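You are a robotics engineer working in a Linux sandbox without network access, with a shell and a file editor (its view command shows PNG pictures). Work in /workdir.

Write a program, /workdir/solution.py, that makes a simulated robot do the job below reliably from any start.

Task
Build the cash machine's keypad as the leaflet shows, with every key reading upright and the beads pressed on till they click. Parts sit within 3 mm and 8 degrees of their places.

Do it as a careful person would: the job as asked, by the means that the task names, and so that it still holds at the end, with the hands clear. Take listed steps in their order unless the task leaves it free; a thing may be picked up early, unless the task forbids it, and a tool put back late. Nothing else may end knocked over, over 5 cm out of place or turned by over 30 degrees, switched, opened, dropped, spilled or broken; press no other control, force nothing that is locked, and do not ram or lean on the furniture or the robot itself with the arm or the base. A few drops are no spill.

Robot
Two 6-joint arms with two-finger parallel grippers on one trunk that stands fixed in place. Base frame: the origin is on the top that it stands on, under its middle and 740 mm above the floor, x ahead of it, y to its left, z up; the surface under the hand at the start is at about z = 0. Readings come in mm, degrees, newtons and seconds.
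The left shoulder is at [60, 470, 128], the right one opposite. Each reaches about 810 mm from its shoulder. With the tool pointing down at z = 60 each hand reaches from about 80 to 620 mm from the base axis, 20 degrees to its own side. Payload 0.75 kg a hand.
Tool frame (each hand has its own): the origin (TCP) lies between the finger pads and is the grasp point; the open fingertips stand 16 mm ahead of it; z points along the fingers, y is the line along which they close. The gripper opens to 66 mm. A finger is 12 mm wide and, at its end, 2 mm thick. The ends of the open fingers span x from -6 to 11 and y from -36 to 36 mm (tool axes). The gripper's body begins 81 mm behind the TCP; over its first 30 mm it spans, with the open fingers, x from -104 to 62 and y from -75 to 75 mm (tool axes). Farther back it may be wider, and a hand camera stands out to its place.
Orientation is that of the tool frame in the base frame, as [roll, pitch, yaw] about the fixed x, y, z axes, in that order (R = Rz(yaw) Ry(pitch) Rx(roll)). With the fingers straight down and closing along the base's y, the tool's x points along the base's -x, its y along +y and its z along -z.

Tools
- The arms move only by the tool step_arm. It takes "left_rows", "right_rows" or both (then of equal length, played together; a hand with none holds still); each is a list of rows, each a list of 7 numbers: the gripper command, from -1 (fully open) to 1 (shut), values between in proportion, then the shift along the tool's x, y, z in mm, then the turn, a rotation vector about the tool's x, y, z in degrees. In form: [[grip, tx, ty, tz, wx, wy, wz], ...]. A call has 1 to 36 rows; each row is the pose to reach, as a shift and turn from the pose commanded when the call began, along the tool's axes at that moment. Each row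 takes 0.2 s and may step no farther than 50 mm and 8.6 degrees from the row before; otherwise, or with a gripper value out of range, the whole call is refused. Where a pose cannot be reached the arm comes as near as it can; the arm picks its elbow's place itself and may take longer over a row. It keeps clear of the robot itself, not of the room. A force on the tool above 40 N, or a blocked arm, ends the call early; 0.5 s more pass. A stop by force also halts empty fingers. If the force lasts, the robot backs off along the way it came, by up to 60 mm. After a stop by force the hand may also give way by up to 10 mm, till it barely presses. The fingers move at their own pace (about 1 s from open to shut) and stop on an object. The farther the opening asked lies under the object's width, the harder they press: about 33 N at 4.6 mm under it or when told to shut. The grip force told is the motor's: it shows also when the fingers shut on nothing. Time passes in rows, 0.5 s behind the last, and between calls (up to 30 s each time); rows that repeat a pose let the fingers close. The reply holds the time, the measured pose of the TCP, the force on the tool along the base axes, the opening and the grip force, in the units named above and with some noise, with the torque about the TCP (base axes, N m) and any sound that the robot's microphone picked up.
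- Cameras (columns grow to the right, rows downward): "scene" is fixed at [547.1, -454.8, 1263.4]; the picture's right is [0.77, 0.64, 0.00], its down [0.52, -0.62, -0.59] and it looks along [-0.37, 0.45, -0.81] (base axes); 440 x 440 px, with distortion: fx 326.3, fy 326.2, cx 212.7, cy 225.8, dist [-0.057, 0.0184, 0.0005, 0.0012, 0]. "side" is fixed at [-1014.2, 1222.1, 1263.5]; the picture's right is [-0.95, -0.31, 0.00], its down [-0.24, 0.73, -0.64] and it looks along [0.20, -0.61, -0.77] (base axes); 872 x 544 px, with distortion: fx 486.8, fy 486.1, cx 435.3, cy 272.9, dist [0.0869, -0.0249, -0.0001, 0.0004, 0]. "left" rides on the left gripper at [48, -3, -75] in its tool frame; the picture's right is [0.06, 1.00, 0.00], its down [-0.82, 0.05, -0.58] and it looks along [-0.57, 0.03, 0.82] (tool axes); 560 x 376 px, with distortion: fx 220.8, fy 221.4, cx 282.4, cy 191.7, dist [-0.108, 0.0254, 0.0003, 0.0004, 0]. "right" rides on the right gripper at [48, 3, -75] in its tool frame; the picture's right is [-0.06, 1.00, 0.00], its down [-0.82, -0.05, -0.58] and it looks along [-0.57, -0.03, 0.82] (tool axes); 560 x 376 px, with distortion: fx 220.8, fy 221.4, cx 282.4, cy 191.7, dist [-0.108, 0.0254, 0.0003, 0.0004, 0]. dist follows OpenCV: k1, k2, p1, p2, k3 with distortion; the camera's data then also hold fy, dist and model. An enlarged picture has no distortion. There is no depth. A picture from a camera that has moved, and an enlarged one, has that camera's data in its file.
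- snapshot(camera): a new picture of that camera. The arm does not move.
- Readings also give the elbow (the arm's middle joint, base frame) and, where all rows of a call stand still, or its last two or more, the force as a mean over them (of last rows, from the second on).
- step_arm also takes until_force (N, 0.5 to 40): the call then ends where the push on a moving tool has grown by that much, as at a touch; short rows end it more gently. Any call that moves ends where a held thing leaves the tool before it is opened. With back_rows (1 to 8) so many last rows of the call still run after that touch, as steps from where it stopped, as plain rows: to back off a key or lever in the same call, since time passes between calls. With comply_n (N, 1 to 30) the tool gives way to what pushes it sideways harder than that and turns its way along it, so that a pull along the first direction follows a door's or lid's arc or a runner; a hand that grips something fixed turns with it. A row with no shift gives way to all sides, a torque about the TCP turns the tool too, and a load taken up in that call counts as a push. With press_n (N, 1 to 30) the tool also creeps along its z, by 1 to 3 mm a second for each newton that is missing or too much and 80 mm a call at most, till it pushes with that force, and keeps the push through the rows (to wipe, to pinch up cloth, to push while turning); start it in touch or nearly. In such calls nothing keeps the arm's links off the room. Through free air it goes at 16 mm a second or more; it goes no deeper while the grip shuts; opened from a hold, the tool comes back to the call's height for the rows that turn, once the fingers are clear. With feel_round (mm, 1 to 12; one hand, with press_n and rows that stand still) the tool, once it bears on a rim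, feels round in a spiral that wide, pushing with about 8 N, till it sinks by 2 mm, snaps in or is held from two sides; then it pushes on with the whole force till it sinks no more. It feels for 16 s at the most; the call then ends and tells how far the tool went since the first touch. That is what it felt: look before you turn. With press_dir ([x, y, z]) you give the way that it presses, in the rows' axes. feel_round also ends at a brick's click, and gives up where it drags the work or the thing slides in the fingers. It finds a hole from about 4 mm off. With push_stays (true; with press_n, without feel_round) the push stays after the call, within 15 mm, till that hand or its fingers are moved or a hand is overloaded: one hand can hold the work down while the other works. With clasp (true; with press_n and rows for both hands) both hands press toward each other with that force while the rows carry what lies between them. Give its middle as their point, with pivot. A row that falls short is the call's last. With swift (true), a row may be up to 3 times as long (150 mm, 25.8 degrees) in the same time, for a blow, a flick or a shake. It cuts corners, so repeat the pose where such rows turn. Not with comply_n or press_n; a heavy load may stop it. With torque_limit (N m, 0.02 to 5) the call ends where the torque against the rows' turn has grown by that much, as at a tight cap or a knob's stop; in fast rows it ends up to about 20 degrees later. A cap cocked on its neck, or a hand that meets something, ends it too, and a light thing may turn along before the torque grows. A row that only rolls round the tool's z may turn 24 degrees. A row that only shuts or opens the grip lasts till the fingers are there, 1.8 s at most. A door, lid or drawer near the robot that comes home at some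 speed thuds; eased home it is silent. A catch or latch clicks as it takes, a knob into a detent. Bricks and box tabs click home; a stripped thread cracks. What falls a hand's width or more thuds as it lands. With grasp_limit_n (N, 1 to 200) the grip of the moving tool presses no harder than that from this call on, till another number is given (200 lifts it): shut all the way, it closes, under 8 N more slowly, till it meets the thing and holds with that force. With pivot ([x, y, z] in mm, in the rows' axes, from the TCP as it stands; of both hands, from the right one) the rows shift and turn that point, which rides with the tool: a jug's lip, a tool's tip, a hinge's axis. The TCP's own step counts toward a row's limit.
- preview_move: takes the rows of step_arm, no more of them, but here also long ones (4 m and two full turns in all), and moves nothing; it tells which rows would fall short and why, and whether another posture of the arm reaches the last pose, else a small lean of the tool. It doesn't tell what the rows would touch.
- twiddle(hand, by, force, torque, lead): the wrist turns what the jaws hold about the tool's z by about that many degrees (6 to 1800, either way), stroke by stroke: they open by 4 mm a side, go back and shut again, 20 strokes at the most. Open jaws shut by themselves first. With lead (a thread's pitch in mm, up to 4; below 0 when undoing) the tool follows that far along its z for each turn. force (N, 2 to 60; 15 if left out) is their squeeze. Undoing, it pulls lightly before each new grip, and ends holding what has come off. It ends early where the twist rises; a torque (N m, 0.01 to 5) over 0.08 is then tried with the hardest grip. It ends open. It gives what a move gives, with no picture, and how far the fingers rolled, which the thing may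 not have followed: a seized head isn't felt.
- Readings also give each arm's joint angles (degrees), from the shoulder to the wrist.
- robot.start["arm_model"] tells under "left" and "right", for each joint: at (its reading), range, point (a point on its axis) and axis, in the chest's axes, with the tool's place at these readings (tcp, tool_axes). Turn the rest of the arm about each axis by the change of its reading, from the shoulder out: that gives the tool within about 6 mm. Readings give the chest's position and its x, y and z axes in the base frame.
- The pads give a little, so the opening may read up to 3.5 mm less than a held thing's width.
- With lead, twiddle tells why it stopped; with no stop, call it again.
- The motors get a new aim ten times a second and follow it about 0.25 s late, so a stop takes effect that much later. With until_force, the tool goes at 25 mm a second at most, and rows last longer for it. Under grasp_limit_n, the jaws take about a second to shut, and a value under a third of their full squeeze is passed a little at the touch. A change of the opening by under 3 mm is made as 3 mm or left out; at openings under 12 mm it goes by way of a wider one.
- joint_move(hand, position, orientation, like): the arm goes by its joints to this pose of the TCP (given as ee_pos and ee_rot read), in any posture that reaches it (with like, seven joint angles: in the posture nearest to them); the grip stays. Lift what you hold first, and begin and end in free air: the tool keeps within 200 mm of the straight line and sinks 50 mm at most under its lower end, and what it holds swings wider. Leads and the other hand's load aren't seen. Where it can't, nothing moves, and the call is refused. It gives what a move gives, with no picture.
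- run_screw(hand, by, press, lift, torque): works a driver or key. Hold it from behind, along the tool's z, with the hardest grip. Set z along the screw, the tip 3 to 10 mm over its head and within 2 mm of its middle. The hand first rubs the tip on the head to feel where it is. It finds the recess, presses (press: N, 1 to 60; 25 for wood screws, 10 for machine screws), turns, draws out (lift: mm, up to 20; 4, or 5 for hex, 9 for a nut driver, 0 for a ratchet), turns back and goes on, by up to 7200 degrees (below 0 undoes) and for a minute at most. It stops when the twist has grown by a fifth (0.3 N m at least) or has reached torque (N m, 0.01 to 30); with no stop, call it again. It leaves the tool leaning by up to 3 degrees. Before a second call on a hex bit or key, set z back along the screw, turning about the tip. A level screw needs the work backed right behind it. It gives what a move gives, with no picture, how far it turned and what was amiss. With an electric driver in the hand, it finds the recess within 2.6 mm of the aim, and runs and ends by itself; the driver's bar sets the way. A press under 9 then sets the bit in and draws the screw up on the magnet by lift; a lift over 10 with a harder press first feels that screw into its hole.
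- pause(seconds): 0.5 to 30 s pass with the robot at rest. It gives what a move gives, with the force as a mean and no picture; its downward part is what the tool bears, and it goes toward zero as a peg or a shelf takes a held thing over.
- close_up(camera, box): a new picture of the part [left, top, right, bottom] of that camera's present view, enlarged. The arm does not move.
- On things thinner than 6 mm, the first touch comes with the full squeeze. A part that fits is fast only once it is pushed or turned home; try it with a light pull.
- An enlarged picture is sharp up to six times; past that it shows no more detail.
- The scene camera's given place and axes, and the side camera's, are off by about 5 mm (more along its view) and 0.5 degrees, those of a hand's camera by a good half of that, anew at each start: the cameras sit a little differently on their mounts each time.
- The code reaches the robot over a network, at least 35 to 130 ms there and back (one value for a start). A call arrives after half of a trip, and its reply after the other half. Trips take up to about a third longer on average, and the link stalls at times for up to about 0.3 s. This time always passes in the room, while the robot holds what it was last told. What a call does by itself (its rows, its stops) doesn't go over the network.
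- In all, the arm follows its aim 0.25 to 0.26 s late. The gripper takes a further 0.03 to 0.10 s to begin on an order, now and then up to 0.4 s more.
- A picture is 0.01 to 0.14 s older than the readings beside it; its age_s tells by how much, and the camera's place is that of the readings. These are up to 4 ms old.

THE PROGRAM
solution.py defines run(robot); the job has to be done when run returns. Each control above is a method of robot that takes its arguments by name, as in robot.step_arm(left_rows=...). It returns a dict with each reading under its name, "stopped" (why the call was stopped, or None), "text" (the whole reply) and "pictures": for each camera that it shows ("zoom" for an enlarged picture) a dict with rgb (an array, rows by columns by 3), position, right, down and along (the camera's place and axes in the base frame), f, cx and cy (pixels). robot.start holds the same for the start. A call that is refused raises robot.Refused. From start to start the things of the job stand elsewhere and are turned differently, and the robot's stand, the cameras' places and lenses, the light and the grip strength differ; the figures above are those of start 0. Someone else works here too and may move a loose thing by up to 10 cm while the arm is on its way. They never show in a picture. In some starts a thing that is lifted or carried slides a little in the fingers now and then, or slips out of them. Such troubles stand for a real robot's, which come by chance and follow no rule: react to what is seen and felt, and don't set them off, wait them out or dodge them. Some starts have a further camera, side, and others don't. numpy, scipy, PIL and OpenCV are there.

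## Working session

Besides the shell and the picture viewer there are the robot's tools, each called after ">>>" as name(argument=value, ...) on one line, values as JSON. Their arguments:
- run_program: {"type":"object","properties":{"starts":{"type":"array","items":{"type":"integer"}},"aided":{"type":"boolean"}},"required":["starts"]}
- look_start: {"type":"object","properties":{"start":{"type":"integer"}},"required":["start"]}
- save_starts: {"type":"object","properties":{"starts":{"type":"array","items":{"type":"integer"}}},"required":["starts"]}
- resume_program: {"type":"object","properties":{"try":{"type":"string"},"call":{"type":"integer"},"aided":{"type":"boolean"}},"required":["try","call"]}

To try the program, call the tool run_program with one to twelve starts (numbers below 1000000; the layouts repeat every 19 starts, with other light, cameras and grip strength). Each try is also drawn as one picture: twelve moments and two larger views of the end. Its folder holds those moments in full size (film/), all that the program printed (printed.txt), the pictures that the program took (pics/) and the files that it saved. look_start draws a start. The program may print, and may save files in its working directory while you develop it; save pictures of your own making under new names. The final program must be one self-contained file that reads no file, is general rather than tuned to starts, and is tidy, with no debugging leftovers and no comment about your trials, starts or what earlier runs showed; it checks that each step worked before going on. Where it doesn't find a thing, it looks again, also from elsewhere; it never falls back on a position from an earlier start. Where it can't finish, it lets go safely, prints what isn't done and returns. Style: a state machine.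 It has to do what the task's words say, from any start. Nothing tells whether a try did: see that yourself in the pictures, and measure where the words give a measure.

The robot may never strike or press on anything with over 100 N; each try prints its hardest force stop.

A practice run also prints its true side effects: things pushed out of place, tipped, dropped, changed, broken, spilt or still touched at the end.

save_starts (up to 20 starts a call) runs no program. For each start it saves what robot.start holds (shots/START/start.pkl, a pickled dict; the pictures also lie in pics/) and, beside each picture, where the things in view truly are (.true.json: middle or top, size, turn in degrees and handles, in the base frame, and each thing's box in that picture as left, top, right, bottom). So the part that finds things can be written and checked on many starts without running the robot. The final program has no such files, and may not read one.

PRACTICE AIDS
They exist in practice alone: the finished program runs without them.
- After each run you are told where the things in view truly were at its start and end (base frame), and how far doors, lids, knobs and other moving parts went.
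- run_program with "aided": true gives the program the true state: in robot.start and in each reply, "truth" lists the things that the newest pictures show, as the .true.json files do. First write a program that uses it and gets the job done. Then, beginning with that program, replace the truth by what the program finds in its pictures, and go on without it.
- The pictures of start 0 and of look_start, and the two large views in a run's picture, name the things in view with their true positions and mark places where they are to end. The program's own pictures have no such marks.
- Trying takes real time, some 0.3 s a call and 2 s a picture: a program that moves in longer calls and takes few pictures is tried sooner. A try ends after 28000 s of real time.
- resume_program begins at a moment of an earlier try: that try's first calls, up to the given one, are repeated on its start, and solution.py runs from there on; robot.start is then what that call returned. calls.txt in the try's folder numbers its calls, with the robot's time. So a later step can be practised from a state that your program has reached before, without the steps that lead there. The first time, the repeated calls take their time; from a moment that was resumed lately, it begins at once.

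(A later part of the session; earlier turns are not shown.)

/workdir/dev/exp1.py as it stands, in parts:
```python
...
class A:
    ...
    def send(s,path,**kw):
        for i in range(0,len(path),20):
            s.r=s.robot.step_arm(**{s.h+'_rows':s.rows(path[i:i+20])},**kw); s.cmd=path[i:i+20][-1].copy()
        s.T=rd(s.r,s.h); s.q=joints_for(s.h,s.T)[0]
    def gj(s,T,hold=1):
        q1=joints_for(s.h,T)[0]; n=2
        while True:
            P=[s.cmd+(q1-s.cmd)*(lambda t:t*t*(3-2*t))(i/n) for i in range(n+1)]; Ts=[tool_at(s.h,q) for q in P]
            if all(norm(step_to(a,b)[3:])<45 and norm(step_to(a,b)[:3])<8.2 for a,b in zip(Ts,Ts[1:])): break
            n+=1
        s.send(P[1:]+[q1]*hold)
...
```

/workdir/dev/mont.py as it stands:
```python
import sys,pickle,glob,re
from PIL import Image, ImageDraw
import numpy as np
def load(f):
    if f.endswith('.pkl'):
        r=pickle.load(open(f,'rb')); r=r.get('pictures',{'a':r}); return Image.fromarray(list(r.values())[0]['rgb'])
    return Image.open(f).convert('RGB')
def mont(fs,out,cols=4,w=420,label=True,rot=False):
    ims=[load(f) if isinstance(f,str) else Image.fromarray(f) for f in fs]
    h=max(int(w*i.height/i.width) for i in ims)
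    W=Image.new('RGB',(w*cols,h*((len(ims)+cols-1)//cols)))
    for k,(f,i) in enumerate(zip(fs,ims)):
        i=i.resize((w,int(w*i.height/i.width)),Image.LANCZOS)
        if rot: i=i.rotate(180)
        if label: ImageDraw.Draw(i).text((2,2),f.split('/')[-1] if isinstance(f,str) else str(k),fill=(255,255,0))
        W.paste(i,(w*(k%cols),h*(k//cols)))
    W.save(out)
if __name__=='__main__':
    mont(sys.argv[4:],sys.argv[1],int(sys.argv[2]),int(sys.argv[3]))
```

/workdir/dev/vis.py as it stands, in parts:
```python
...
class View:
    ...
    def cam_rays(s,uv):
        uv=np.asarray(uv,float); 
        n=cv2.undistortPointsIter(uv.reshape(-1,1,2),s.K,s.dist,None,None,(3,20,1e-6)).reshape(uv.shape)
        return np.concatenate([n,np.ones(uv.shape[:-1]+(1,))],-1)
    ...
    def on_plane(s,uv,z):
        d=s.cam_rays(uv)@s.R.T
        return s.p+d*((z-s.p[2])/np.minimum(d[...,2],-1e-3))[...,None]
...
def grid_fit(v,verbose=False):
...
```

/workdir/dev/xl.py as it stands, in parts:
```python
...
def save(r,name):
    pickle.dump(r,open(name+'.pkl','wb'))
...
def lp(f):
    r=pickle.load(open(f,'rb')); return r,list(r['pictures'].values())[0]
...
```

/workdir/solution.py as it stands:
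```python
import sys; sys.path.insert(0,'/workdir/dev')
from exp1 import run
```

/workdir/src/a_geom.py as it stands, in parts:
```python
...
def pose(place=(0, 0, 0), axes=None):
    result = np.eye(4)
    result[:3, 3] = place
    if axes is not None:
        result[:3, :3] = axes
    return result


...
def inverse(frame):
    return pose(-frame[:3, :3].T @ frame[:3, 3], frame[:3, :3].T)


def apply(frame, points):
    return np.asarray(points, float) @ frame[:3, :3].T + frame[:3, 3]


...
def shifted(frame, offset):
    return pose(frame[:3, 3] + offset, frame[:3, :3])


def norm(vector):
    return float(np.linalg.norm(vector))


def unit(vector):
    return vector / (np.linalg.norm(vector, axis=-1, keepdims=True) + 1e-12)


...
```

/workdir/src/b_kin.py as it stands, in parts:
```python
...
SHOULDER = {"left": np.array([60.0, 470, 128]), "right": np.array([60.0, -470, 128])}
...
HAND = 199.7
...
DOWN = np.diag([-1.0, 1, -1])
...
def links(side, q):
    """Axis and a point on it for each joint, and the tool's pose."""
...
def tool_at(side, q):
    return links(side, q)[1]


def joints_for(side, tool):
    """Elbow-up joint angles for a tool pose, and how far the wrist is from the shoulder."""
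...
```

```bash
cd /workdir/dev; cat > exp2.py <<'E'
from exp1 import *
def run(robot):
    sys.stdout=open('log.txt','w'); np.set_printoptions(suppress=True,precision=2,linewidth=200)
    arms={h:A(robot,h) for h in('left','right')}
    for h,sg in(('left',1),('right',-1)): arms[h].gj(pose((250,sg*430,220),DOWN))
    h='right'; a=arms[h]; a.gj(pose((330,-100,130),DOWN)); robot.pause(seconds=20)
    def F(): return a.r[h+'_ft_force']
    for amp,n,hold in ((0,4,0),(.5,1,0),(1,1,0),(2,1,0),(2,4,0),(2,10,0),(4,1,0),(4,1,3),(4,4,0),(4,10,0),(4,20,0)):
        out=[];Fs=[];Ps=[]
        for k in range(8):
            T0=tool_at(h,a.cmd); q0=a.q.copy(); p0=a.T[:3,3].copy()
            path=[joints_for(h,shifted(T0,Z*amp*(1 if k%4 in(0,3) else -1)*(i+1)/n))[0] for i in range(n)]
            a.send(path+[path[-1]]*hold); out.append(a.q-q0); Fs.append(F()); Ps.append(a.T[:3,3]-p0)
        print(amp,n,hold,'dq rms',np.sqrt(np.mean(np.square(out),0)),'dp',np.sqrt(np.mean(np.square(Ps),0)),'F',np.std(Fs,0),'t',a.r['time'])
    for kw in ({},{'until_force':20}):
      for step in (0.3,0.6,1.5):
        for sg in (1,-1):
            out=[]
            for k in range(8):
                T0=tool_at(h,a.cmd); p0=a.T[:3,3].copy()
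                a.send([joints_for(h,shifted(T0,np.array([-.8,.6,0])*step*sg*(i+1)/2))[0] for i in range(2)],**kw); out.append((a.T[:3,3]-p0)@[[-.8,.6],[.6,.8],[0,0]])
            print('tang',kw,step*sg,np.array(out).T.round(2).tolist())
    for n in (2,6,20):
        for k in range(4):
          for sg in (-1,1):
            T0=tool_at(h,a.cmd); p0=a.T[:3,3].copy()
            a.send([joints_for(h,shifted(T0,Z*20*sg*(i+1)/n))[0] for i in range(n)]); print(n,sg,(a.T[:3,3]-tool_at(h,a.cmd)[:3,3])@[[-.8,.6,0],[.6,.8,0],[0,0,1]],end=' | ')
          print()
    sys.stdout.flush()
E
sed -i 's/exp1/exp2/' ../solution.py
cat > t9.py <<'E'
from exp1 import *
np.set_printoptions(suppress=True,precision=1,linewidth=200)
B=[]
for s in (0,1):
    for h,path,t in pickle.load(open(f'../runs/008_start{s}/data.pkl','rb')):
        m=re.search(r"\(row (\d+): the arm would meet the robot's body; short by ([\d.]+) mm and ([\d.]+)",t)
        if m and int(m[1])>4 and float(m[3])<1:
            k=int(m[1])-1; T1=tool_at(h,path[k]); T0=tool_at(h,path[k-1]); d=unit(T1[:3,3]-T0[:3,3])
            B.append((h,shifted(T1,-d*float(m[2])),d))
        elif 'short' not in t: print('free',h,tool_at(h,path[-1])[:3,3],tool_at(h,path[-1])[:3,2]*100)
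print(len(B)); pickle.dump(B,open('/tmp/B.pkl','wb'))
for h,T,d in B[:40]:
    o=apply(inverse(T),[[0,0,T[2,3]+100]])[0]; print(h,T[:3,3],round(norm(T[:2,3])),'mast in tool',o,'dir',T[2,:3]*100,'w',norm((T[:3,3]-HAND*T[:3,2])[:2]).__round__())
E
python3 t9.py
```

```text
549
right [ 72.6 -54.9  20. ] 91 mast in tool [-49.8 112.4 -56.2] dir [ -5.8  40.8 -91.1] w 170
right [ 197.6 -148.1  130. ] 247 mast in tool [-175.4   65.  -189.8] dir [ 43.2   7.8 -89.9] w 170
right [195.3 -74.3 130. ] 209 mast in tool [  72.6  166.7 -143.6] dir [ 14.8 -28.1 -94.8] w 168
right [132.7 -29.6  60. ] 136 mast in tool [142.   48.3 -77.5] dir [ 17.5  -2.2 -98.4] w 168
right [ 157.  -131.8   60. ] 205 mast in tool [-182.9  -37.5 -131. ] dir [ 11.9  17.  -97.8] w 175
right [ 70.9 -27.4  20. ] 76 mast in tool [106.  -54.  -40.3] dir [ 58.5 -10.3 -80.4] w 189
right [  54.1 -130.2   20. ] 141 mast in tool [-16.4 153.5 -77.7] dir [ 38.2  24.1 -89.2] w 181
right [252.4  62.2  20. ] 260 mast in tool [-108.1  170.  -192.4] dir [ 18.7 -33.7 -92.3] w 183
right [163.6 -12.1 130. ] 164 mast in tool [158.8 -76.6 -76.2] dir [ -0.6 -41.1 -91.2] w 199
right [ 156.6 -157.3   20. ] 222 mast in tool [139.6 185.1 -74.4] dir [-19.   30.8 -93.2] w 249
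right [ 105.9 -154.1   60. ] 187 mast in tool [   9.2  181.5 -109.3] dir [ 29.   -4.  -95.6] w 181
right [104.5  -9.8  20. ] 105 mast in tool [  37.3 -124.6  -64. ] dir [ 25.6 -24.6 -93.5] w 167
right [231.2 -42.   20. ] 235 mast in tool [ 166.8   85.2 -173.7] dir [-22.9 -27.9 -93.2] w 168
right [ 77.6 -26.4  60. ] 82 mast in tool [ 52.3 103.8 -56.7] dir [ 20.4  36.4 -90.9] w 165
right [280.   23.1 130. ] 281 mast in tool [-122.7  117.9 -245. ] dir [ 10.6 -63.4 -76.6] w 168
right [173.8  20.4  60. ] 175 mast in tool [ 79.5 160.1 -93.2] dir [  9.4  -0.2 -99.6] w 183
right [156.6 -73.5 130. ] 173 mast in tool [ 138.4  -95.8 -107.6] dir [-23.9 -39.1 -88.9] w 176
right [165.2 -24.2  20. ] 167 mast in tool [  7.1 181.6 -69.6] dir [ 59.9  23.4 -76.6] w 217
right [139.3 -40.3  20. ] 145 mast in tool [131.7  97.6 -64.4] dir [ -5.1  53.8 -84.1] w 201
right [  92.3 -151.   130. ] 177 mast in tool [-168.7  -94.8  -62.4] dir [-22.3  -1.7 -97.5] w 218
right [ 146.2 -118.2   60. ] 188 mast in tool [-191.3  -39.9  -84.5] dir [ -4.9 -19.5 -98. ] w 206
right [ 97.3  18.3 130. ] 99 mast in tool [132.8  -7.9 -45.9] dir [ 43.9  -7.4 -89.5] w 187
right [ 139.6 -208.6  130. ] 251 mast in tool [245.5  92.8 -64.2] dir [  4.9  28.6 -95.7] w 281
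right [125.2 -71.1  20. ] 144 mast in tool [-165.3   18.   -55.7] dir [-32.8 -26.4 -90.7] w 204
right [183.7  40.   20. ] 188 mast in tool [-142.3  107.2 -116.6] dir [ -3.9 -18.7 -98.2] w 172
right [ 75.4 -47.3  20. ] 89 mast in tool [ 57.3 114.8 -38.3] dir [ 54.2  34.5 -76.6] w 199
right [120.6 -65.   20. ] 137 mast in tool [ 100.2 -108.5  -83.4] dir [ -9.6 -27.4 -95.7] w 164
right [120.    1.7  60. ] 120 mast in tool [144.3 -45.1 -39.2] dir [ 32.5 -46.  -82.7] w 211
right [ 110.2 -268.3  130. ] 290 mast in tool [-238.6 -192.8    3.2] dir [-11.4 -39.3 -91.2] w 358
right [ 132.3 -249.    20. ] 282 mast in tool [-129.8 -250.6  -99.4] dir [ 11.7  -6.7 -99.1] w 283
right [ 132.8 -185.3  130. ] 228 mast in tool [-195.9    0.3 -153.7] dir [ 21.6  31.2 -92.5] w 182
right [  71.5 -144.3   20. ] 161 mast in tool [185.2 -10.  -38.9] dir [ 33.7 -12.7 -93.3] w 230
right [75.2 10.8 20. ] 76 mast in tool [ 90.6 -82.2 -28.7] dir [ 42.  -48.7 -76.6] w 203
right [ 228.4 -147.7  130. ] 272 mast in tool [-176.3  -80.6 -215.5] dir [ 43.7  16.7 -88.4] w 179
right [ 162.9 -221.5   20. ] 275 mast in tool [ 167.4  200.1 -132.6] dir [-22.8   4.5 -97.3] w 252
right [200.8  35.9 130. ] 204 mast in tool [ 195.5   39.6 -108.7] dir [ -1.2 -13.6 -99.1] w 196
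right [212.9 -97.   20. ] 234 mast in tool [ 181.9   75.5 -161.1] dir [-32.1   8.4 -94.3] w 180
right [ 112.1 -158.3   20. ] 194 mast in tool [  51.9  173.9 -121.3] dir [ 29.7 -16.9 -94. ] w 177
right [  55.8 -121.8   20. ] 134 mast in tool [ 52.6 154.  -38.5] dir [ 30.7  32.1 -89.6] w 215
right [ 158.1 -141.2  130. ] 212 mast in tool [ -49.9  163.7 -160.2] dir [ 64.    5.7 -76.6] w 167
```

>>> run_program(starts=[2], aided=true)

```text
start 2: the program ran to its end; ended at 329 s after 212 calls; force stops 0; side effects: none; picture: runs/009_start2/film.png
truly, at the start (base frame, mm): push switch middle [429.0, 1.0, 16.0], turned 124.0 degrees; spring stick middle [342.0, 183.0, 16.0], turned -174.0 degrees; key frame middle [350.0, -315.0, 23.0], turned -90.0 degrees; number one key middle [287.0, 205.0, 19.0], turned 48.0 degrees; number two key middle [88.0, -91.0, 11.0], turned 79.0 degrees; number three key middle [275.0, 74.0, 19.0], turned 90.0 degrees; number four key middle [276.0, 356.0, 13.0], turned 159.0 degrees; number five key middle [144.0, -329.0, 13.0], turned -104.0 degrees; number six key middle [138.0, 233.0, 13.0], turned -87.0 degrees; number seven key middle [142.0, -220.0, 13.0], turned -106.0 degrees; number eight key middle [360.0, 377.0, 11.0], turned -18.0 degrees; number nine key middle [459.0, 148.0, 14.0], turned -98.0 degrees; cancel key middle [443.0, 273.0, 19.0], turned 52.0 degrees; confirm key middle [229.0, -424.0, 19.0], turned 71.0 degrees; red bead middle [454.0, -189.0, 8.0], turned -128.0 degrees; red bead middle [415.0, -141.0, 16.0], turned -44.0 degrees
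truly, at the end (base frame, mm): push switch middle [429.0, 1.0, 16.0], turned 124.0 degrees; spring stick middle [342.0, 183.0, 16.0], turned -174.0 degrees; key frame middle [350.0, -315.0, 23.0], turned -90.0 degrees; number one key middle [287.0, 205.0, 19.0], turned 48.0 degrees; number two key middle [88.0, -91.0, 11.0], turned 79.0 degrees; number three key middle [275.0, 74.0, 19.0], turned 90.0 degrees; number four key middle [276.0, 356.0, 13.0], turned 159.0 degrees; number five key middle [144.0, -329.0, 13.0], turned -104.0 degrees; number six key middle [138.0, 233.0, 13.0], turned -87.0 degrees; number seven key middle [142.0, -220.0, 13.0], turned -106.0 degrees; number eight key middle [360.0, 377.0, 11.0], turned -18.0 degrees; number nine key middle [459.0, 148.0, 14.0], turned -98.0 degrees; cancel key middle [443.0, 273.0, 19.0], turned 52.0 degrees; confirm key middle [229.0, -424.0, 19.0], turned 71.0 degrees; red bead middle [454.0, -189.0, 8.0], turned -128.0 degrees; red bead middle [415.0, -141.0, 16.0], turned -44.0 degrees
```

```bash
cd /workdir; cat runs/009_start2/log.txt
```

```text
0 4 0 dq rms [0.02 0.13 0.18 0.02 0.05 0.02] dp [0.5  0.85 0.12] F [0.42 0.68 0.33] t 41.5
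0.5 1 0 dq rms [0.02 0.03 0.05 0.04 0.05 0.03] dp [0.05 0.09 0.15] F [1.18 1.54 0.96] t 47.7
1 1 0 dq rms [0.02 0.02 0.04 0.05 0.05 0.03] dp [0.05 0.04 0.05] F [1.24 1.69 1.28] t 53.9
2 1 0 dq rms [0.02 0.03 0.04 0.03 0.09 0.04] dp [0.07 0.13 0.07] F [1.28 2.09 1.85] t 60.0
2 4 0 dq rms [0.02 0.04 0.06 0.04 0.16 0.02] dp [0.29 0.38 0.17] F [1.33 2.01 1.84] t 71.0
2 10 0 dq rms [0.03 0.04 0.06 0.05 0.18 0.04] dp [0.31 0.43 0.23] F [2.49 3.2  2.3 ] t 91.6
4 1 0 dq rms [0.02 0.02 0.1  0.03 0.46 0.02] dp [0.81 1.1  0.47] F [2.62 3.15 2.89] t 97.8
4 1 3 dq rms [0.03 0.04 0.26 0.03 0.54 0.03] dp [0.62 0.75 1.32] F [2.85 3.24 3.21] t 108.8
4 4 0 dq rms [0.04 0.03 0.24 0.05 0.58 0.05] dp [0.61 0.93 1.08] F [2.08 3.2  3.01] t 119.7
4 10 0 dq rms [0.03 0.03 0.26 0.05 0.52 0.04] dp [0.57 0.75 1.41] F [2.75 3.8  3.19] t 140.3
4 20 0 dq rms [0.02 0.03 0.26 0.04 0.47 0.03] dp [0.48 0.59 1.47] F [2.55 2.87 3.14] t 177.0
tang {} 0.3 [[0.06, -0.02, 0.0, -0.26, 0.06, 0.42, 0.06, 0.0], [0.08, 0.14, 0.0, -0.18, 0.08, 0.06, 0.08, 0.0]]
tang {} -0.3 [[0.2, 0.0, 0.14, 0.0, -0.08, 0.0, 0.0, 0.0], [0.1, 0.0, 0.02, 0.0, 0.06, 0.0, 0.0, 0.0]]
tang {} 0.6 [[0.0, -0.02, 0.08, 0.0, 1.36, 0.06, 1.3, 0.28], [0.0, 0.14, -0.06, 0.0, -0.02, 0.08, -0.1, 0.04]]
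tang {} -0.6 [[0.0, 0.06, 0.0, -0.06, -0.72, -0.08, -0.8, -0.7], [0.0, 0.08, 0.0, -0.08, 0.04, 0.06, 0.1, -0.1]]
tang {} 1.5 [[0.0, 0.08, 1.36, 1.78, 1.28, 1.88, 1.42, 1.72], [0.0, -0.06, -0.02, 0.04, 0.04, -0.16, 0.06, -0.04]]
tang {} -1.5 [[0.0, -0.5, -1.5, -2.08, -1.38, -1.56, -1.28, -1.22], [0.0, -0.0, -0.0, 0.06, 0.16, -0.08, -0.04, 0.04]]
tang {'until_force': 20} 0.3 [[0.0, -0.06, 0.0, -0.08, 0.0, -0.02, 0.08, 0.0], [0.0, -0.08, 0.0, 0.06, 0.0, 0.14, -0.06, 0.0]]
tang {'until_force': 20} -0.3 [[-0.08, 0.0, 0.06, -0.06, 0.08, -0.08, -0.06, 0.0], [0.06, 0.0, 0.08, -0.08, -0.06, 0.06, -0.08, 0.0]]
tang {'until_force': 20} 0.6 [[0.0, 0.0, 0.0, 0.06, 0.36, 1.24, 0.08, 0.0], [0.0, 0.0, 0.0, 0.08, -0.02, -0.18, -0.06, 0.0]]
tang {'until_force': 20} -0.6 [[0.0, 0.0, 0.0, 0.0, 0.0, 0.0, -0.72, -1.28], [0.0, 0.0, 0.0, 0.0, 0.0, 0.0, 0.04, -0.04]]
tang {'until_force': 20} 1.5 [[0.08, 0.0, 1.92, 1.38, 1.34, 1.72, 2.2, 1.54], [-0.06, 0.0, 0.06, -0.16, 0.12, -0.04, 0.1, -0.28]]
tang {'until_force': 20} -1.5 [[0.0, -0.5, -2.02, -1.36, -2.36, -0.62, -1.36, -1.8], [0.0, -0.0, 0.14, 0.02, 0.02, -0.16, 0.52, -0.4]]
2 -1 [1.14 0.52 6.8 ] | 2 1 [ 1.3 -1.1 -4.3] | 
2 -1 [1.5 1.  5.8] | 2 1 [ 0.9 -1.8 -6.4] | 
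2 -1 [0.92 0.56 5.3 ] | 2 1 [ 1.14 -1.48 -5.8 ] | 
2 -1 [0.98 0.64 5.9 ] | 2 1 [ 0.84 -1.38 -5.5 ] | 
6 -1 [0.88 0.84 5.8 ] | 6 1 [ 1.02 -1.64 -6.2 ] | 
6 -1 [0.86 0.48 5.3 ] | 6 1 [ 0.82 -1.24 -5.3 ] | 
6 -1 [0.9 0.7 5.4] | 6 1 [ 0.68 -0.76 -4.6 ] | 
6 -1 [0.5 0.5 5.1] | 6 1 [ 0.74 -1.18 -5.4 ] | 
20 -1 [0.64 0.52 5.7 ] | 20 1 [ 0.72 -1.04 -4.9 ] | 
20 -1 [0.58 0.44 5.1 ] | 20 1 [ 0.66 -1.62 -5.7 ] | 
20 -1 [0.58 0.44 5.3 ] | 20 1 [ 0.54 -1.78 -6.1 ] | 
20 -1 [0.56 0.58 5.2 ] | 20 1 [ 0.52 -1.14 -5.2 ] | 
```

```bash
cd /workdir/dev; cat > t9.py <<'E'
from exp1 import *
from scipy.optimize import least_squares
np.set_printoptions(suppress=True,precision=1,linewidth=200)
B=pickle.load(open('/tmp/B.pkl','rb'))
T=np.array([b[1] for b in B]); S=np.array([SHOULDER[b[0]] for b in B])
far=np.linalg.norm(T[:,:2,3]-S[:,:2],axis=1)>300
E=np.array([links(b[0],joints_for(b[0],b[1])[0])[0][2][1] for b in B]); W=T[:,:3,3]-HAND*T[:,:3,2]
def dist(P,z0,c=(0,0)): return np.sqrt((P[...,0]-c[0])**2+(P[...,1]-c[1])**2+np.minimum(P[...,2]-z0,0)**2)
def parts(x):
    z0=x[0]; sp=x[3:].reshape(-1,4)
    P=np.einsum('nij,kj->nki',T[:,:3,:3],sp[:,:3])+T[:,None,:3,3]
    F=W[:,None]+(E-W)[:,None]*np.linspace(0,1,16)[None,:,None]
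    return np.c_[dist(P,z0)-sp[:,3],dist(F,z0).min(1)-x[2]]
x0=np.r_[128,0,165, 0,0,-200,165, -90,0,-110,135, 50,0,-70,130, 0,70,-90,130, 0,-70,-90,130, 0,0,-20,130.]
r=least_squares(lambda x:np.r_[parts(x).min(1)[far],(x-x0)*0.01],x0,loss='cauchy',f_scale=3)
x=r.x; print(x[:3],x[3:].reshape(-1,4)); p=parts(x); m=p.min(1)
print(np.percentile(m[far],[1,5,25,50,75,95,99]),np.bincount(p.argmin(1)[far]))
for i in np.argsort(-np.abs(m)*far)[:14]: print(B[i][0],T[i,:3,3],T[i,2,:3]*100,p[i])
print('near own shoulder')
for i in np.nonzero(~far&(m>8))[0][:20]: print(B[i][0],T[i,:3,3]-S[i]*[1,1,0],apply(inverse(T[i]),[S[i]])[0],joints_for(B[i][0],T[i])[0])
E
python3 t9.py; python3 - <<'E'
import sys; sys.path.insert(0,'/workdir/dev')
from xl import *
import glob
for f in sorted(glob.glob('/workdir/runs/008_start?/leaf*.pkl')):
    r,p=lp(f); Image.fromarray(p['rgb']).save('/tmp/lf_'+f.split('start')[1].replace('/','_')[:-4]+'.png')
E
cd ..; python3 dev/mont.py v/a.png 3 560 /tmp/lf_*.png
```

```text
[ 93.3   0.  166. ] [[  -1.    -0.7 -197.5  168.3]
 [-242.3    7.8 -126.    51.4]
 [ -48.1 -634.9  -95.9 -268.3]
 [  16.   105.4 -267.5   59.1]
 [  -1.5  -59.2 -144.2  101.6]
 [ -10.8  -81.6  -88.   -49.3]]
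[-8.6 -3.1 -0.8  0.5 12.1 53.5 88.1] [289  22   0   7  20   0 147]
right [ 116.8 -172.1   60. ] [  1.7 -40.1 -91.6] [105.5 206.1 648.7 336.9 106.9 218.2 109.6]
left [178.2 192.   20. ] [-35.8  27.  -89.4] [105.1 124.8 730.4 303.3 130.1 252.3 109. ]
left [174.1 189.1 130. ] [-43.3  -4.6 -90. ] [104.4 276.8 641.5 330.5 106.7 228.5 108. ]
right [  93.7 -158.3   20. ] [ 43.4  -2.4 -90.1] [ 99.  403.7 888.9 267.1 133.7 268.5 101.6]
left [ 62.6 131.9  20. ] [-37.9  44.4 -81.2] [  92.9  150.3 1039.3  198.4  167.7  301.9   96.6]
left [137.  151.1 130. ] [  7.9  38.6 -91.9] [  87.1  160.5 1051.2  144.7  185.4  333.3   90.1]
right [ 156.6 -157.3   20. ] [-19.   30.8 -93.2] [  81.4  367.6 1103.9  105.1  188.5  353.3   83.1]
right [ 100.7 -131.9  130. ] [ 40.3  15.9 -90.1] [ 79.2 387.  939.3 212.6 133.3 274.5  81.5]
right [ 119.9 -156.3   60. ] [ 19.3  22.6 -95.5] [ 79.2 406.9 997.1 172.  155.3 308.9  81. ]
right [ 208.1 -176.7  130. ] [-26.3 -38.8 -88.3] [  75.7  134.1 1066.   154.2  191.   366.    78.2]
left [ 71.4 107.5  20. ] [-42.7 -37.9 -82.1] [ 71.9 140.6 735.7 299.   77.2 181.3  76.4]
right [ 131.2 -101.7  130. ] [ 34.   39.9 -85.2] [ 71.  383.6 910.1 189.4 126.9 265.6  73.2]
left [111.6  84.5 130. ] [ -1.2 -62.  -78.4] [ 71.6 336.3 640.9 295.1  70.4 190.3  75.2]
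left [ 54.4 166.3  20. ] [ 17.9  34.3 -92.2] [  69.3  383.5 1014.7  148.2  148.8  300.3   71.2]
near own shoulder
right [ 79.6 261.4 130. ] [-106.5 -240.1  -75.1] [ 76.7 -23.2 134.   -6.2  53.3 120. ]
right [ 50.2 201.7 130. ] [ 56.3 182.  -83.2] [ 76.7 -43.9 148.1  -0.8  51.6 -71.9]
right [ 72.3 221.   20. ] [ -50.   215.5 -129.4] [ 76.9 -10.2 146.3  -9.3  39.2 -93.9]
right [102.9 248.5  20. ] [  37.1 -255.6 -131.6] [ 77.   -2.9 139.  -19.6  41.9 100. ]
right [ 68.6 219.   20. ] [  95.5  186.5 -143. ] [ 76.8 -13.  149.3  -8.5  35.  -54.6]
right [  5.6 251.6 130. ] [233.6  30.5  88.6] [ 76.8  -1.  115.5  15.1  90.5 -26.6]
right [ 90.6 284.4  60. ] [-176.6 -250.     4.9] [ 76.9   7.1 116.5  -7.2  70.8 132.2]
right [ 24.  267.8  20. ] [ 201.5 -191.1  -82.6] [ 76.9   2.7 131.7  13.5  52.9  30.6]
right [ 56.9 267.3  20. ] [ -55.4 -277.1  -80.5] [ 77.    2.9 130.5   1.7  52.3  99.7]
right [ 46.4 294.8  60. ] [ 259.2  -94.2 -132.8] [ 76.5  -8.6 135.5  10.5  41.1  10.3]
right [  0.9 299.5  60. ] [303.1  -1.8 -49.8] [ 76.8   3.  123.5  22.2  63.  -20.4]
right [ 17.8 254.6  60. ] [ 121.3 -211.6 -101.3] [ 77.  -13.2 139.9  15.6  48.1  44.9]
right [ 68.2 218.8 130. ] [  91.3 -205.9   42.9] [ 76.7 -14.  125.1  -4.7  79.6  71.9]
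right [ 51.7 217.6  20. ] [  76.   213.4 -101.8] [ 77.   -7.8 143.3  -0.6  46.1 -69.8]
right [ 53.8 268.9  20. ] [ 165.4 -234.2  -68.5] [ 76.9   4.5 128.6   3.   55.1  52. ]
right [ 54.  267.9 130. ] [250.1 -83.9 -71.6] [ 76.5 -22.8 133.4   3.6  53.9  15. ]
right [ 99.8 266.2 130. ] [ -3.2 257.1 121.3] [ 76.8   6.6 105.8 -10.5  94.6 -78.3]
right [114.  266.1 130. ] [ 248.7  -14.6 -147.5] [ 76.6 -27.2 141.6 -23.4  38.2  25.2]
right [ 18.9 251.8  20. ] [-131.4 -235.3  -52.8] [ 77.    4.5 130.4  12.9  59.3 106.4]
right [ 66.7 266.2  20. ] [ 122.9  176.1 -202.2] [ 76.7 -10.2 149.8  -3.2  18.6 -52. ]
```

View /workdir/v/a.png

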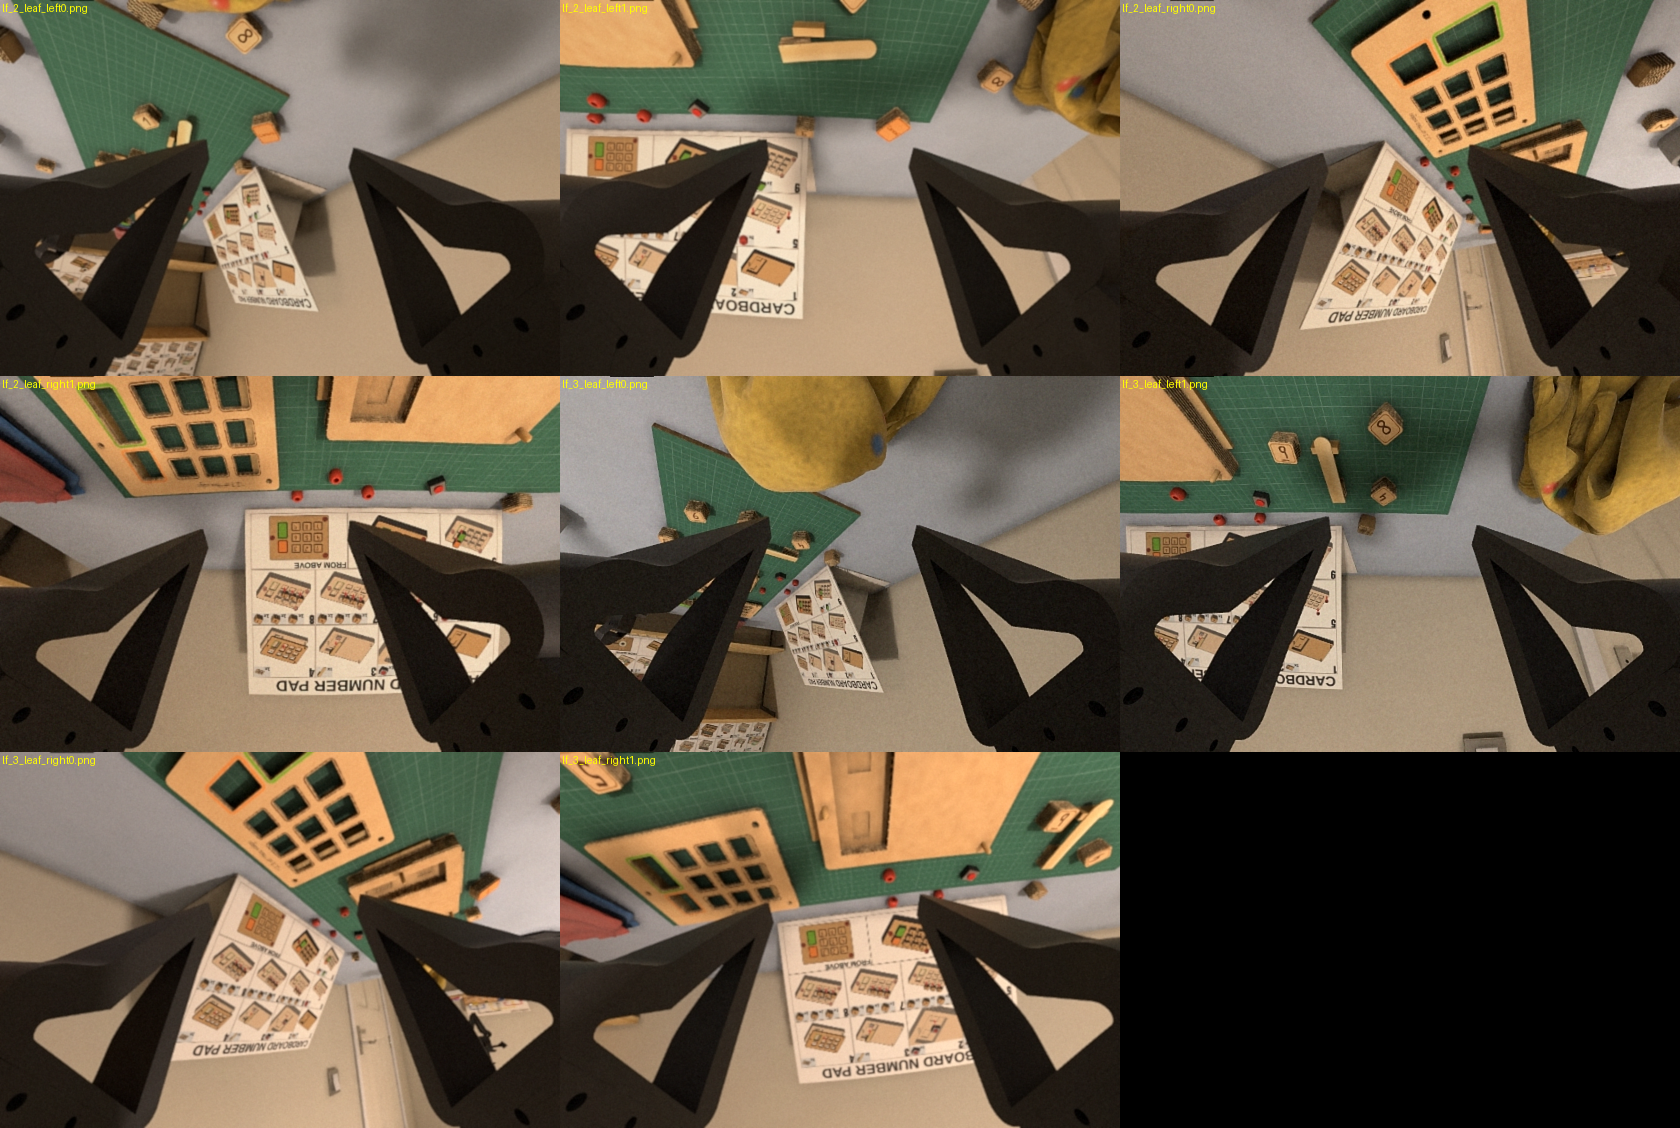

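```bash
cd /workdir/dev; cat > t9.py <<'E'
from exp1 import *
from scipy.optimize import least_squares
np.set_printoptions(suppress=True,precision=1,linewidth=200)
B=pickle.load(open('/tmp/B.pkl','rb'))
T=np.array([b[1] for b in B]); Q=np.array([joints_for(b[0],b[1])[0] for b in B])
far=np.abs(Q[:,0])<75.8
print('waist',np.percentile(np.abs(Q[~far,0]),[0,5,50,95,100]),(~far).sum())
E=np.array([links(b[0],q)[0][2][1] for b,q in zip(B,Q)]); W=T[:,:3,3]-HAND*T[:,:3,2]
def dist(P,z0,c=(0,0)): return np.sqrt((P[...,0]-c[0])**2+(P[...,1]-c[1])**2+np.minimum(P[...,2]-z0,0)**2)
def parts(x):
    z0=x[0]; sp=x[3:].reshape(-1,4)
    P=np.einsum('nij,kj->nki',T[:,:3,:3],sp[:,:3])+T[:,None,:3,3]
    F=W[:,None]+(E-W)[:,None]*np.linspace(0,1,31)[None,:,None]
    return np.c_[dist(P,z0)-sp[:,3],dist(F,z0).min(1)-x[2]]
x0=np.r_[128,0,165, 0,0,-200,165, -90,0,-110,105, 50,0,-70,100, 0,70,-90,100, 0,-70,-90,100.]
r=least_squares(lambda x:np.r_[parts(x).min(1)[far],(x-x0)*0.03],x0,loss='cauchy',f_scale=3)
x=r.x; print(x[:3],x[3:].reshape(-1,4)); p=parts(x); m=p.min(1)
print(np.percentile(m[far],[1,5,25,50,75,95,99]),np.bincount(p.argmin(1)[far]))
for i in np.argsort(-np.abs(m)*far)[:14]: print(B[i][0],T[i,:3,3],T[i,2,:3]*100,p[i],Q[i])
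print(np.percentile(np.linalg.norm(T[far,:2,3],axis=1),[0,1,5,10]))
import xl,vis
def cal(f):
    r,p=xl.lp(f); v=vis.View(p); g=vis.grid_fit(v); v.R,v.p=g['R'],g['p']; g=vis.grid_fit(v); p=g['p'].copy()
    for ax in range(2): p[ax]=v.p0[ax]+(p[ax]-v.p0[ax]-10*g['marks'][ax][0]-(16,-20)[ax]+25)%50-25
    v.R,v.p=g['R'],p; print(g['good'],p-v.p0); return v
def tri(obs):
    A=np.zeros((3,3));b=np.zeros(3)
    for v,uv in obs:
        d=unit(v.R@v.cam_rays(np.array([uv],float))[0]); M=np.eye(3)-np.outer(d,d); A+=M; b+=M@v.p
    return np.linalg.solve(A,b)
l0,l1,r0,r1=[cal(f'../runs/008_start2/leaf_{k}.pkl') for k in('left0','left1','right0','right1')]
print('top left',tri([(l0,(318,311)),(l1,(803-560,319))]),'top right',tri([(r0,(1300-1120,329)),(r1,(249,695-376))]),'foot r',r1.on_plane([[245,509-376]],0),r0.on_plane([[1385-1120,142]],0),l1.on_plane([[566-560,129]],0),'foot l',l0.on_plane([[256,167]],0))
l0,l1,r0,r1=[cal(f'../runs/008_start3/leaf_{k}.pkl') for k in('left0','left1','right0','right1')]
print('top left',tri([(l0,(883-560,693-376)),(l1,(1342-1120,689-376))]),'top right',tri([(r0,(172,1061-752)),(r1,(799-560,1083-752))]),'foot r',r1.on_plane([[778-560,921-752],[1004-560,895-752]],0),r0.on_plane([[237,874-752]],0),'foot l',l0.on_plane([[827-560,564-376]],0))
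E
python3 t9.py
```

```text
waist [75.9 76.6 76.8 77.  77.3] 534
[134.7   0.  175.9] [[  -0.     0.  -200.   165. ]
 [ -75.2  -11.4 -124.6   81.2]
 [   8.   -33.1  -29.5  107. ]
 [-104.8  -58.8 -194.3 -105.4]
 [ 301.7   38.9 -116.8    9.9]]
[-38.5 -15.5  -1.1  -0.2   3.   13.6  17.1] [ 0  0 10  0  0  5]
left [67.  -2.3 60. ] [ -3.5 -58.3 -81.2] [ 12.6  78.8 -44.2 285.2 305.6   1.5] [-75.3  23.4  98.3 -42.6  56.7  12.7]
right [ 75.4 -47.3  20. ] [ 54.2  34.5 -76.6] [ 34.4 125.2  57.5 391.4 199.7  18. ] [73.1 36.2 86.4 33.  83.1 13.1]
right [65.5  8.3 60. ] [ -1.6  64.3 -76.6] [ 23.1  99.7  20.7 370.1 278.9  11.8] [ 73.9  26.4  95.1  46.4  61.4 -17.5]
left [90.3 11.2 20. ] [-39.9 -50.4 -76.6] [ 45.4  71.4   6.6 255.6 382.9  34.3] [-71.2  24.  109.1 -56.4  45.6  57. ]
right [ 70.9 -27.4  20. ] [ 58.5 -10.3 -80.4] [ 24.6 126.7   4.3 366.9 148.4  13.5] [ 75.8  18.7 116.3  56.   36.4  90.1]
right [87.3 11.2 20. ] [ 11.9 -47.9 -87. ] [ 17.1  70.9  -3.2 272.3 346.5   3.8] [ 75.   32.1  89.3  34.1  61.5 151.8]
left [61.6 60.1 20. ] [ 27.3 -58.2 -76.6] [ 13.   50.1  -2.2 258.9 361.9  -2.2] [-75.8  36.3  86.2 -29.9  86.1  24.1]
left [70.  38.7 20. ] [ -4.9 -60.8 -79.3] [ 25.9  45.5   1.7 242.2 387.9  11.4] [-74.   34.4  88.5 -34.   78.1  44.2]
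right [75.2 10.8 20. ] [ 42.  -48.7 -76.6] [ 38.6 125.6  -1.4 360.3 230.    0.5] [75.4 47.9 64.  32.2 92.8 99.5]
right [ 50.  -17.6  60. ] [-60.3  20.4 -77.1] [ 14.   -0.2  -0.8 241.  390.1   1.9] [ 75.2  28.9  90.6  40.6  74.  -98.5]
left [63.5 45.3 20. ] [ 58.7  20.  -78.5] [ 15.3 125.2  10.9 368.9 107.1  -0.7] [-75.6  36.4  85.3 -31.1  83.4 -64. ]
left [75. 55. 20.] [  6.7 -43.7 -89.7] [ 14.6  72.   -0.4 268.  346.1   3.6] [-75.7  20.8 108.  -33.3  53.2   5.9]
left [ 90.4 -10.   20. ] [  2.1  53.7 -84.3] [ 32.6 111.4  64.  379.6 293.3   0.4] [ -75.4   43.9   68.4  -27.2   86.6 -139.8]
right [84.2 21.8 20. ] [ 14.7 -62.6 -76.6] [ 42.4  81.5   0.3 291.6 360.8  25.9] [ 72.1  35.8  87.1  44.9  65.5 144. ]
[53.  54.8 62.1 66.4]
0.9780681287914139 [0.4 0.  3.1]
0.9256777337800792 [-0.7 -1.6  3.1]
0.9185855263157895 [-0.1  1.6 -1.9]
0.8805440567711413 [ 2.6  1.5 -1.5]
top left [630.5 152.  266.1] top right [ 634.3 -269.   265.3] foot r [[ 487.9 -270.3    0. ]] [[ 486.4 -264.9   -0. ]] [[ 490.3 -283.2    0. ]] foot l [[489.7 141.    0. ]]
0.9226713532513181 [-3.   1.8 -0.7]
0.9212635549269212 [ 0.7 -2.8 -1. ]
0.87109375 [-4.8  0.6 -1. ]
0.8791748526522594 [-5.2  6.7 -1.4]
top left [683.7  99.9 268.1] top right [ 664.  -314.8  265.9] foot r [[ 534.6 -318.9    0. ]
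 [ 539.8  105.8    0. ]] [[ 539.9 -316.4    0. ]] foot l [[538.3  90.   -0. ]]
```

```bash
cd /workdir
cd dev; python3 - <<'E'
from exp1 import *
import xl,vis,glob,json
np.set_printoptions(suppress=True,precision=2,linewidth=200)
def ch(c): c=np.log(c+1.0); return f"{c[0]-c[1]:5.2f},{c[2]-c[1]:5.2f},{np.exp(c.max()):3.0f}"
for s in [0,1,2,3,5,6,8,10,13,14,15,16,18]:
    st=pickle.load(open(f'../shots/{s}/start.pkl','rb'))
    for h in('left','right'):
        im=st['pictures'][h]['rgb'].astype(np.float32); f=cv2.GaussianBlur(im,(0,0),1.5)[:135].reshape(-1,3)
        L=np.log(f+1); F=np.c_[L[:,0]-L[:,1],L[:,2]-L[:,1]].astype(np.float32); k=f.max(1)>25
        _,lab,c=cv2.kmeans(F[k][::5],5,None,(3,30,.001),3,cv2.KMEANS_PP_CENTERS)
        print(s,h[0],' | '.join(ch(np.median(f[k][::5][lab[:,0]==i],0))+f' {100*np.mean(lab==i):2.0f}%' for i in np.argsort(c[:,0])))
E
cd ..; python3 dev/mont.py v/a.png 5 390 shots/*/pics/000_left.png shots/{0,5,10,13,14,18,1}/pics/000_right.png
```

```text
0 l -0.37,-0.33,121 38% |  0.03,-0.11,142 13% |  0.17,-0.27,163 17% |  0.26,-0.53,240 15% |  0.29,-0.89,167 17%
0 r -0.25,-0.33, 93  8% |  0.08,-0.06,167 11% |  0.20,-0.31,145 27% |  0.32,-0.61,208 21% |  0.84,-0.28,173 33%
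1 l -0.38,-0.29,141 35% |  0.00,-0.43,255 18% |  0.01,-0.07,147 29% |  0.21,-0.41,150 12% |  0.24,-0.86,104  7%
1 r -0.34,-0.35,113 50% | -0.10,-0.39,100  4% |  0.07,-0.13,101  1% |  0.26,-0.49,255 21% |  0.31,-0.51,249 23%
2 l -0.34,-0.31, 97 39% |  0.06,-0.09,117  8% |  0.33,-0.49,195 36% |  0.31,-0.95,117 15% |  0.41,-1.31, 59  2%
2 r -0.33,-0.32,103 49% | -0.24,-1.32,160  1% |  0.07,-0.08,102  5% | -0.01,-0.41, 95  5% |  0.33,-0.48,231 39%
3 l -0.38,-0.28, 83 38% |  0.03,-0.04,104 12% |  0.31,-0.45,176 37% |  0.29,-0.88,105  8% |  0.31,-1.04, 79  6%
3 r -0.34,-0.31, 92 51% | -0.16,-0.33, 86  4% |  0.08,-0.06,115  2% |  0.12,-0.39,125  4% |  0.34,-0.46,224 39%
5 l -0.39,-0.29,111 45% | -0.09,-0.35, 91  3% |  0.03,-0.08,109  7% |  0.28,-0.44,225 37% |  0.26,-0.92,132  8%
5 r -0.40,-0.28, 79 42% | -0.18,-1.22, 92  1% | -0.02,-0.02,112  6% | -0.06,-0.38, 71  5% |  0.27,-0.44,187 47%
6 l -0.34,-0.35,102 33% |  0.09,-0.10,164 12% |  0.21,-0.29,150 17% |  0.33,-0.52,202 26% |  0.33,-0.95,114 11%
6 r -0.31,-0.31, 92 12% | -0.01,-0.04,164 13% |  0.16,-0.40,154 35% |  0.27,-0.65,147  9% |  0.75,-0.26,168 31%
8 l -0.34,-0.32,128 39% |  0.07,-0.08,187 13% |  0.30,-0.49,254 26% |  0.31,-0.81,148 11% |  0.33,-1.04,141 11%
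8 r -0.39,-0.30,104 51% | -0.07,-0.38, 92  4% |  0.02,-0.07, 98  1% |  0.28,-0.46,217 42% |  0.29,-0.64,103  2%
10 l -0.34,-0.34,106 34% |  0.05,-0.09,174 18% |  0.18,-0.31,142  9% |  0.25,-0.48,229 29% |  0.34,-0.87,171 11%
10 r -0.32,-0.29,121  9% |  0.02,-0.05,196  7% |  0.14,-0.29,152 33% |  0.29,-0.58,225 14% |  0.78,-0.25,195 37%
13 l -0.36,-0.31,105 36% |  0.04,-0.06,164 22% |  0.17,-0.27,141  9% |  0.28,-0.47,204 24% |  0.29,-0.95,117  9%
13 r -0.33,-0.31,125 45% | -0.08,-0.36,110  5% |  0.07,-0.12, 95  2% |  0.23,-0.47,255 43% |  0.27,-0.63,155  5%
14 l -0.35,-0.29,109 42% |  0.04,-0.36, 98  3% |  0.07,-0.03,183 21% |  0.32,-0.45,209 27% |  0.31,-0.86,117  7%
14 r -0.35,-0.29,106 44% | -0.15,-0.31, 85  3% |  0.07,-0.05,101  3% |  0.13,-0.42,128  4% |  0.32,-0.45,235 46%
15 l -0.42,-0.24, 93 32% |  0.01, 0.01,129 13% |  0.14,-0.20,116 21% |  0.28,-0.41,187 20% |  0.26,-0.88, 97 15%
15 r -0.35,-0.27,107 51% | -0.28,-1.33,151  2% | -0.07,-0.31,102  4% |  0.04,-0.04,144 17% |  0.32,-0.44,227 27%
16 l -0.33,-0.35,110 36% |  0.20,-0.22,158 14% |  0.34,-0.50,236 31% |  0.34,-1.01,132 16% |  0.40,-1.32, 73  2%
16 r -0.39,-0.25, 86 43% | -0.29,-1.34,106  1% | -0.02,-0.24, 62  6% |  0.29,-0.42,165 49% |  1.07,-0.40,111  1%
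18 l -0.32,-0.32,105 31% |  0.06,-0.06,192 31% |  0.20,-0.28,153 11% |  0.27,-0.46,214 21% |  0.32,-0.95,114  5%
18 r -0.33,-0.31,111 41% | -0.24,-1.33,159  1% | -0.12,-0.34,103  5% |  0.07,-0.06,182 32% |  0.26,-0.45,226 21%
```

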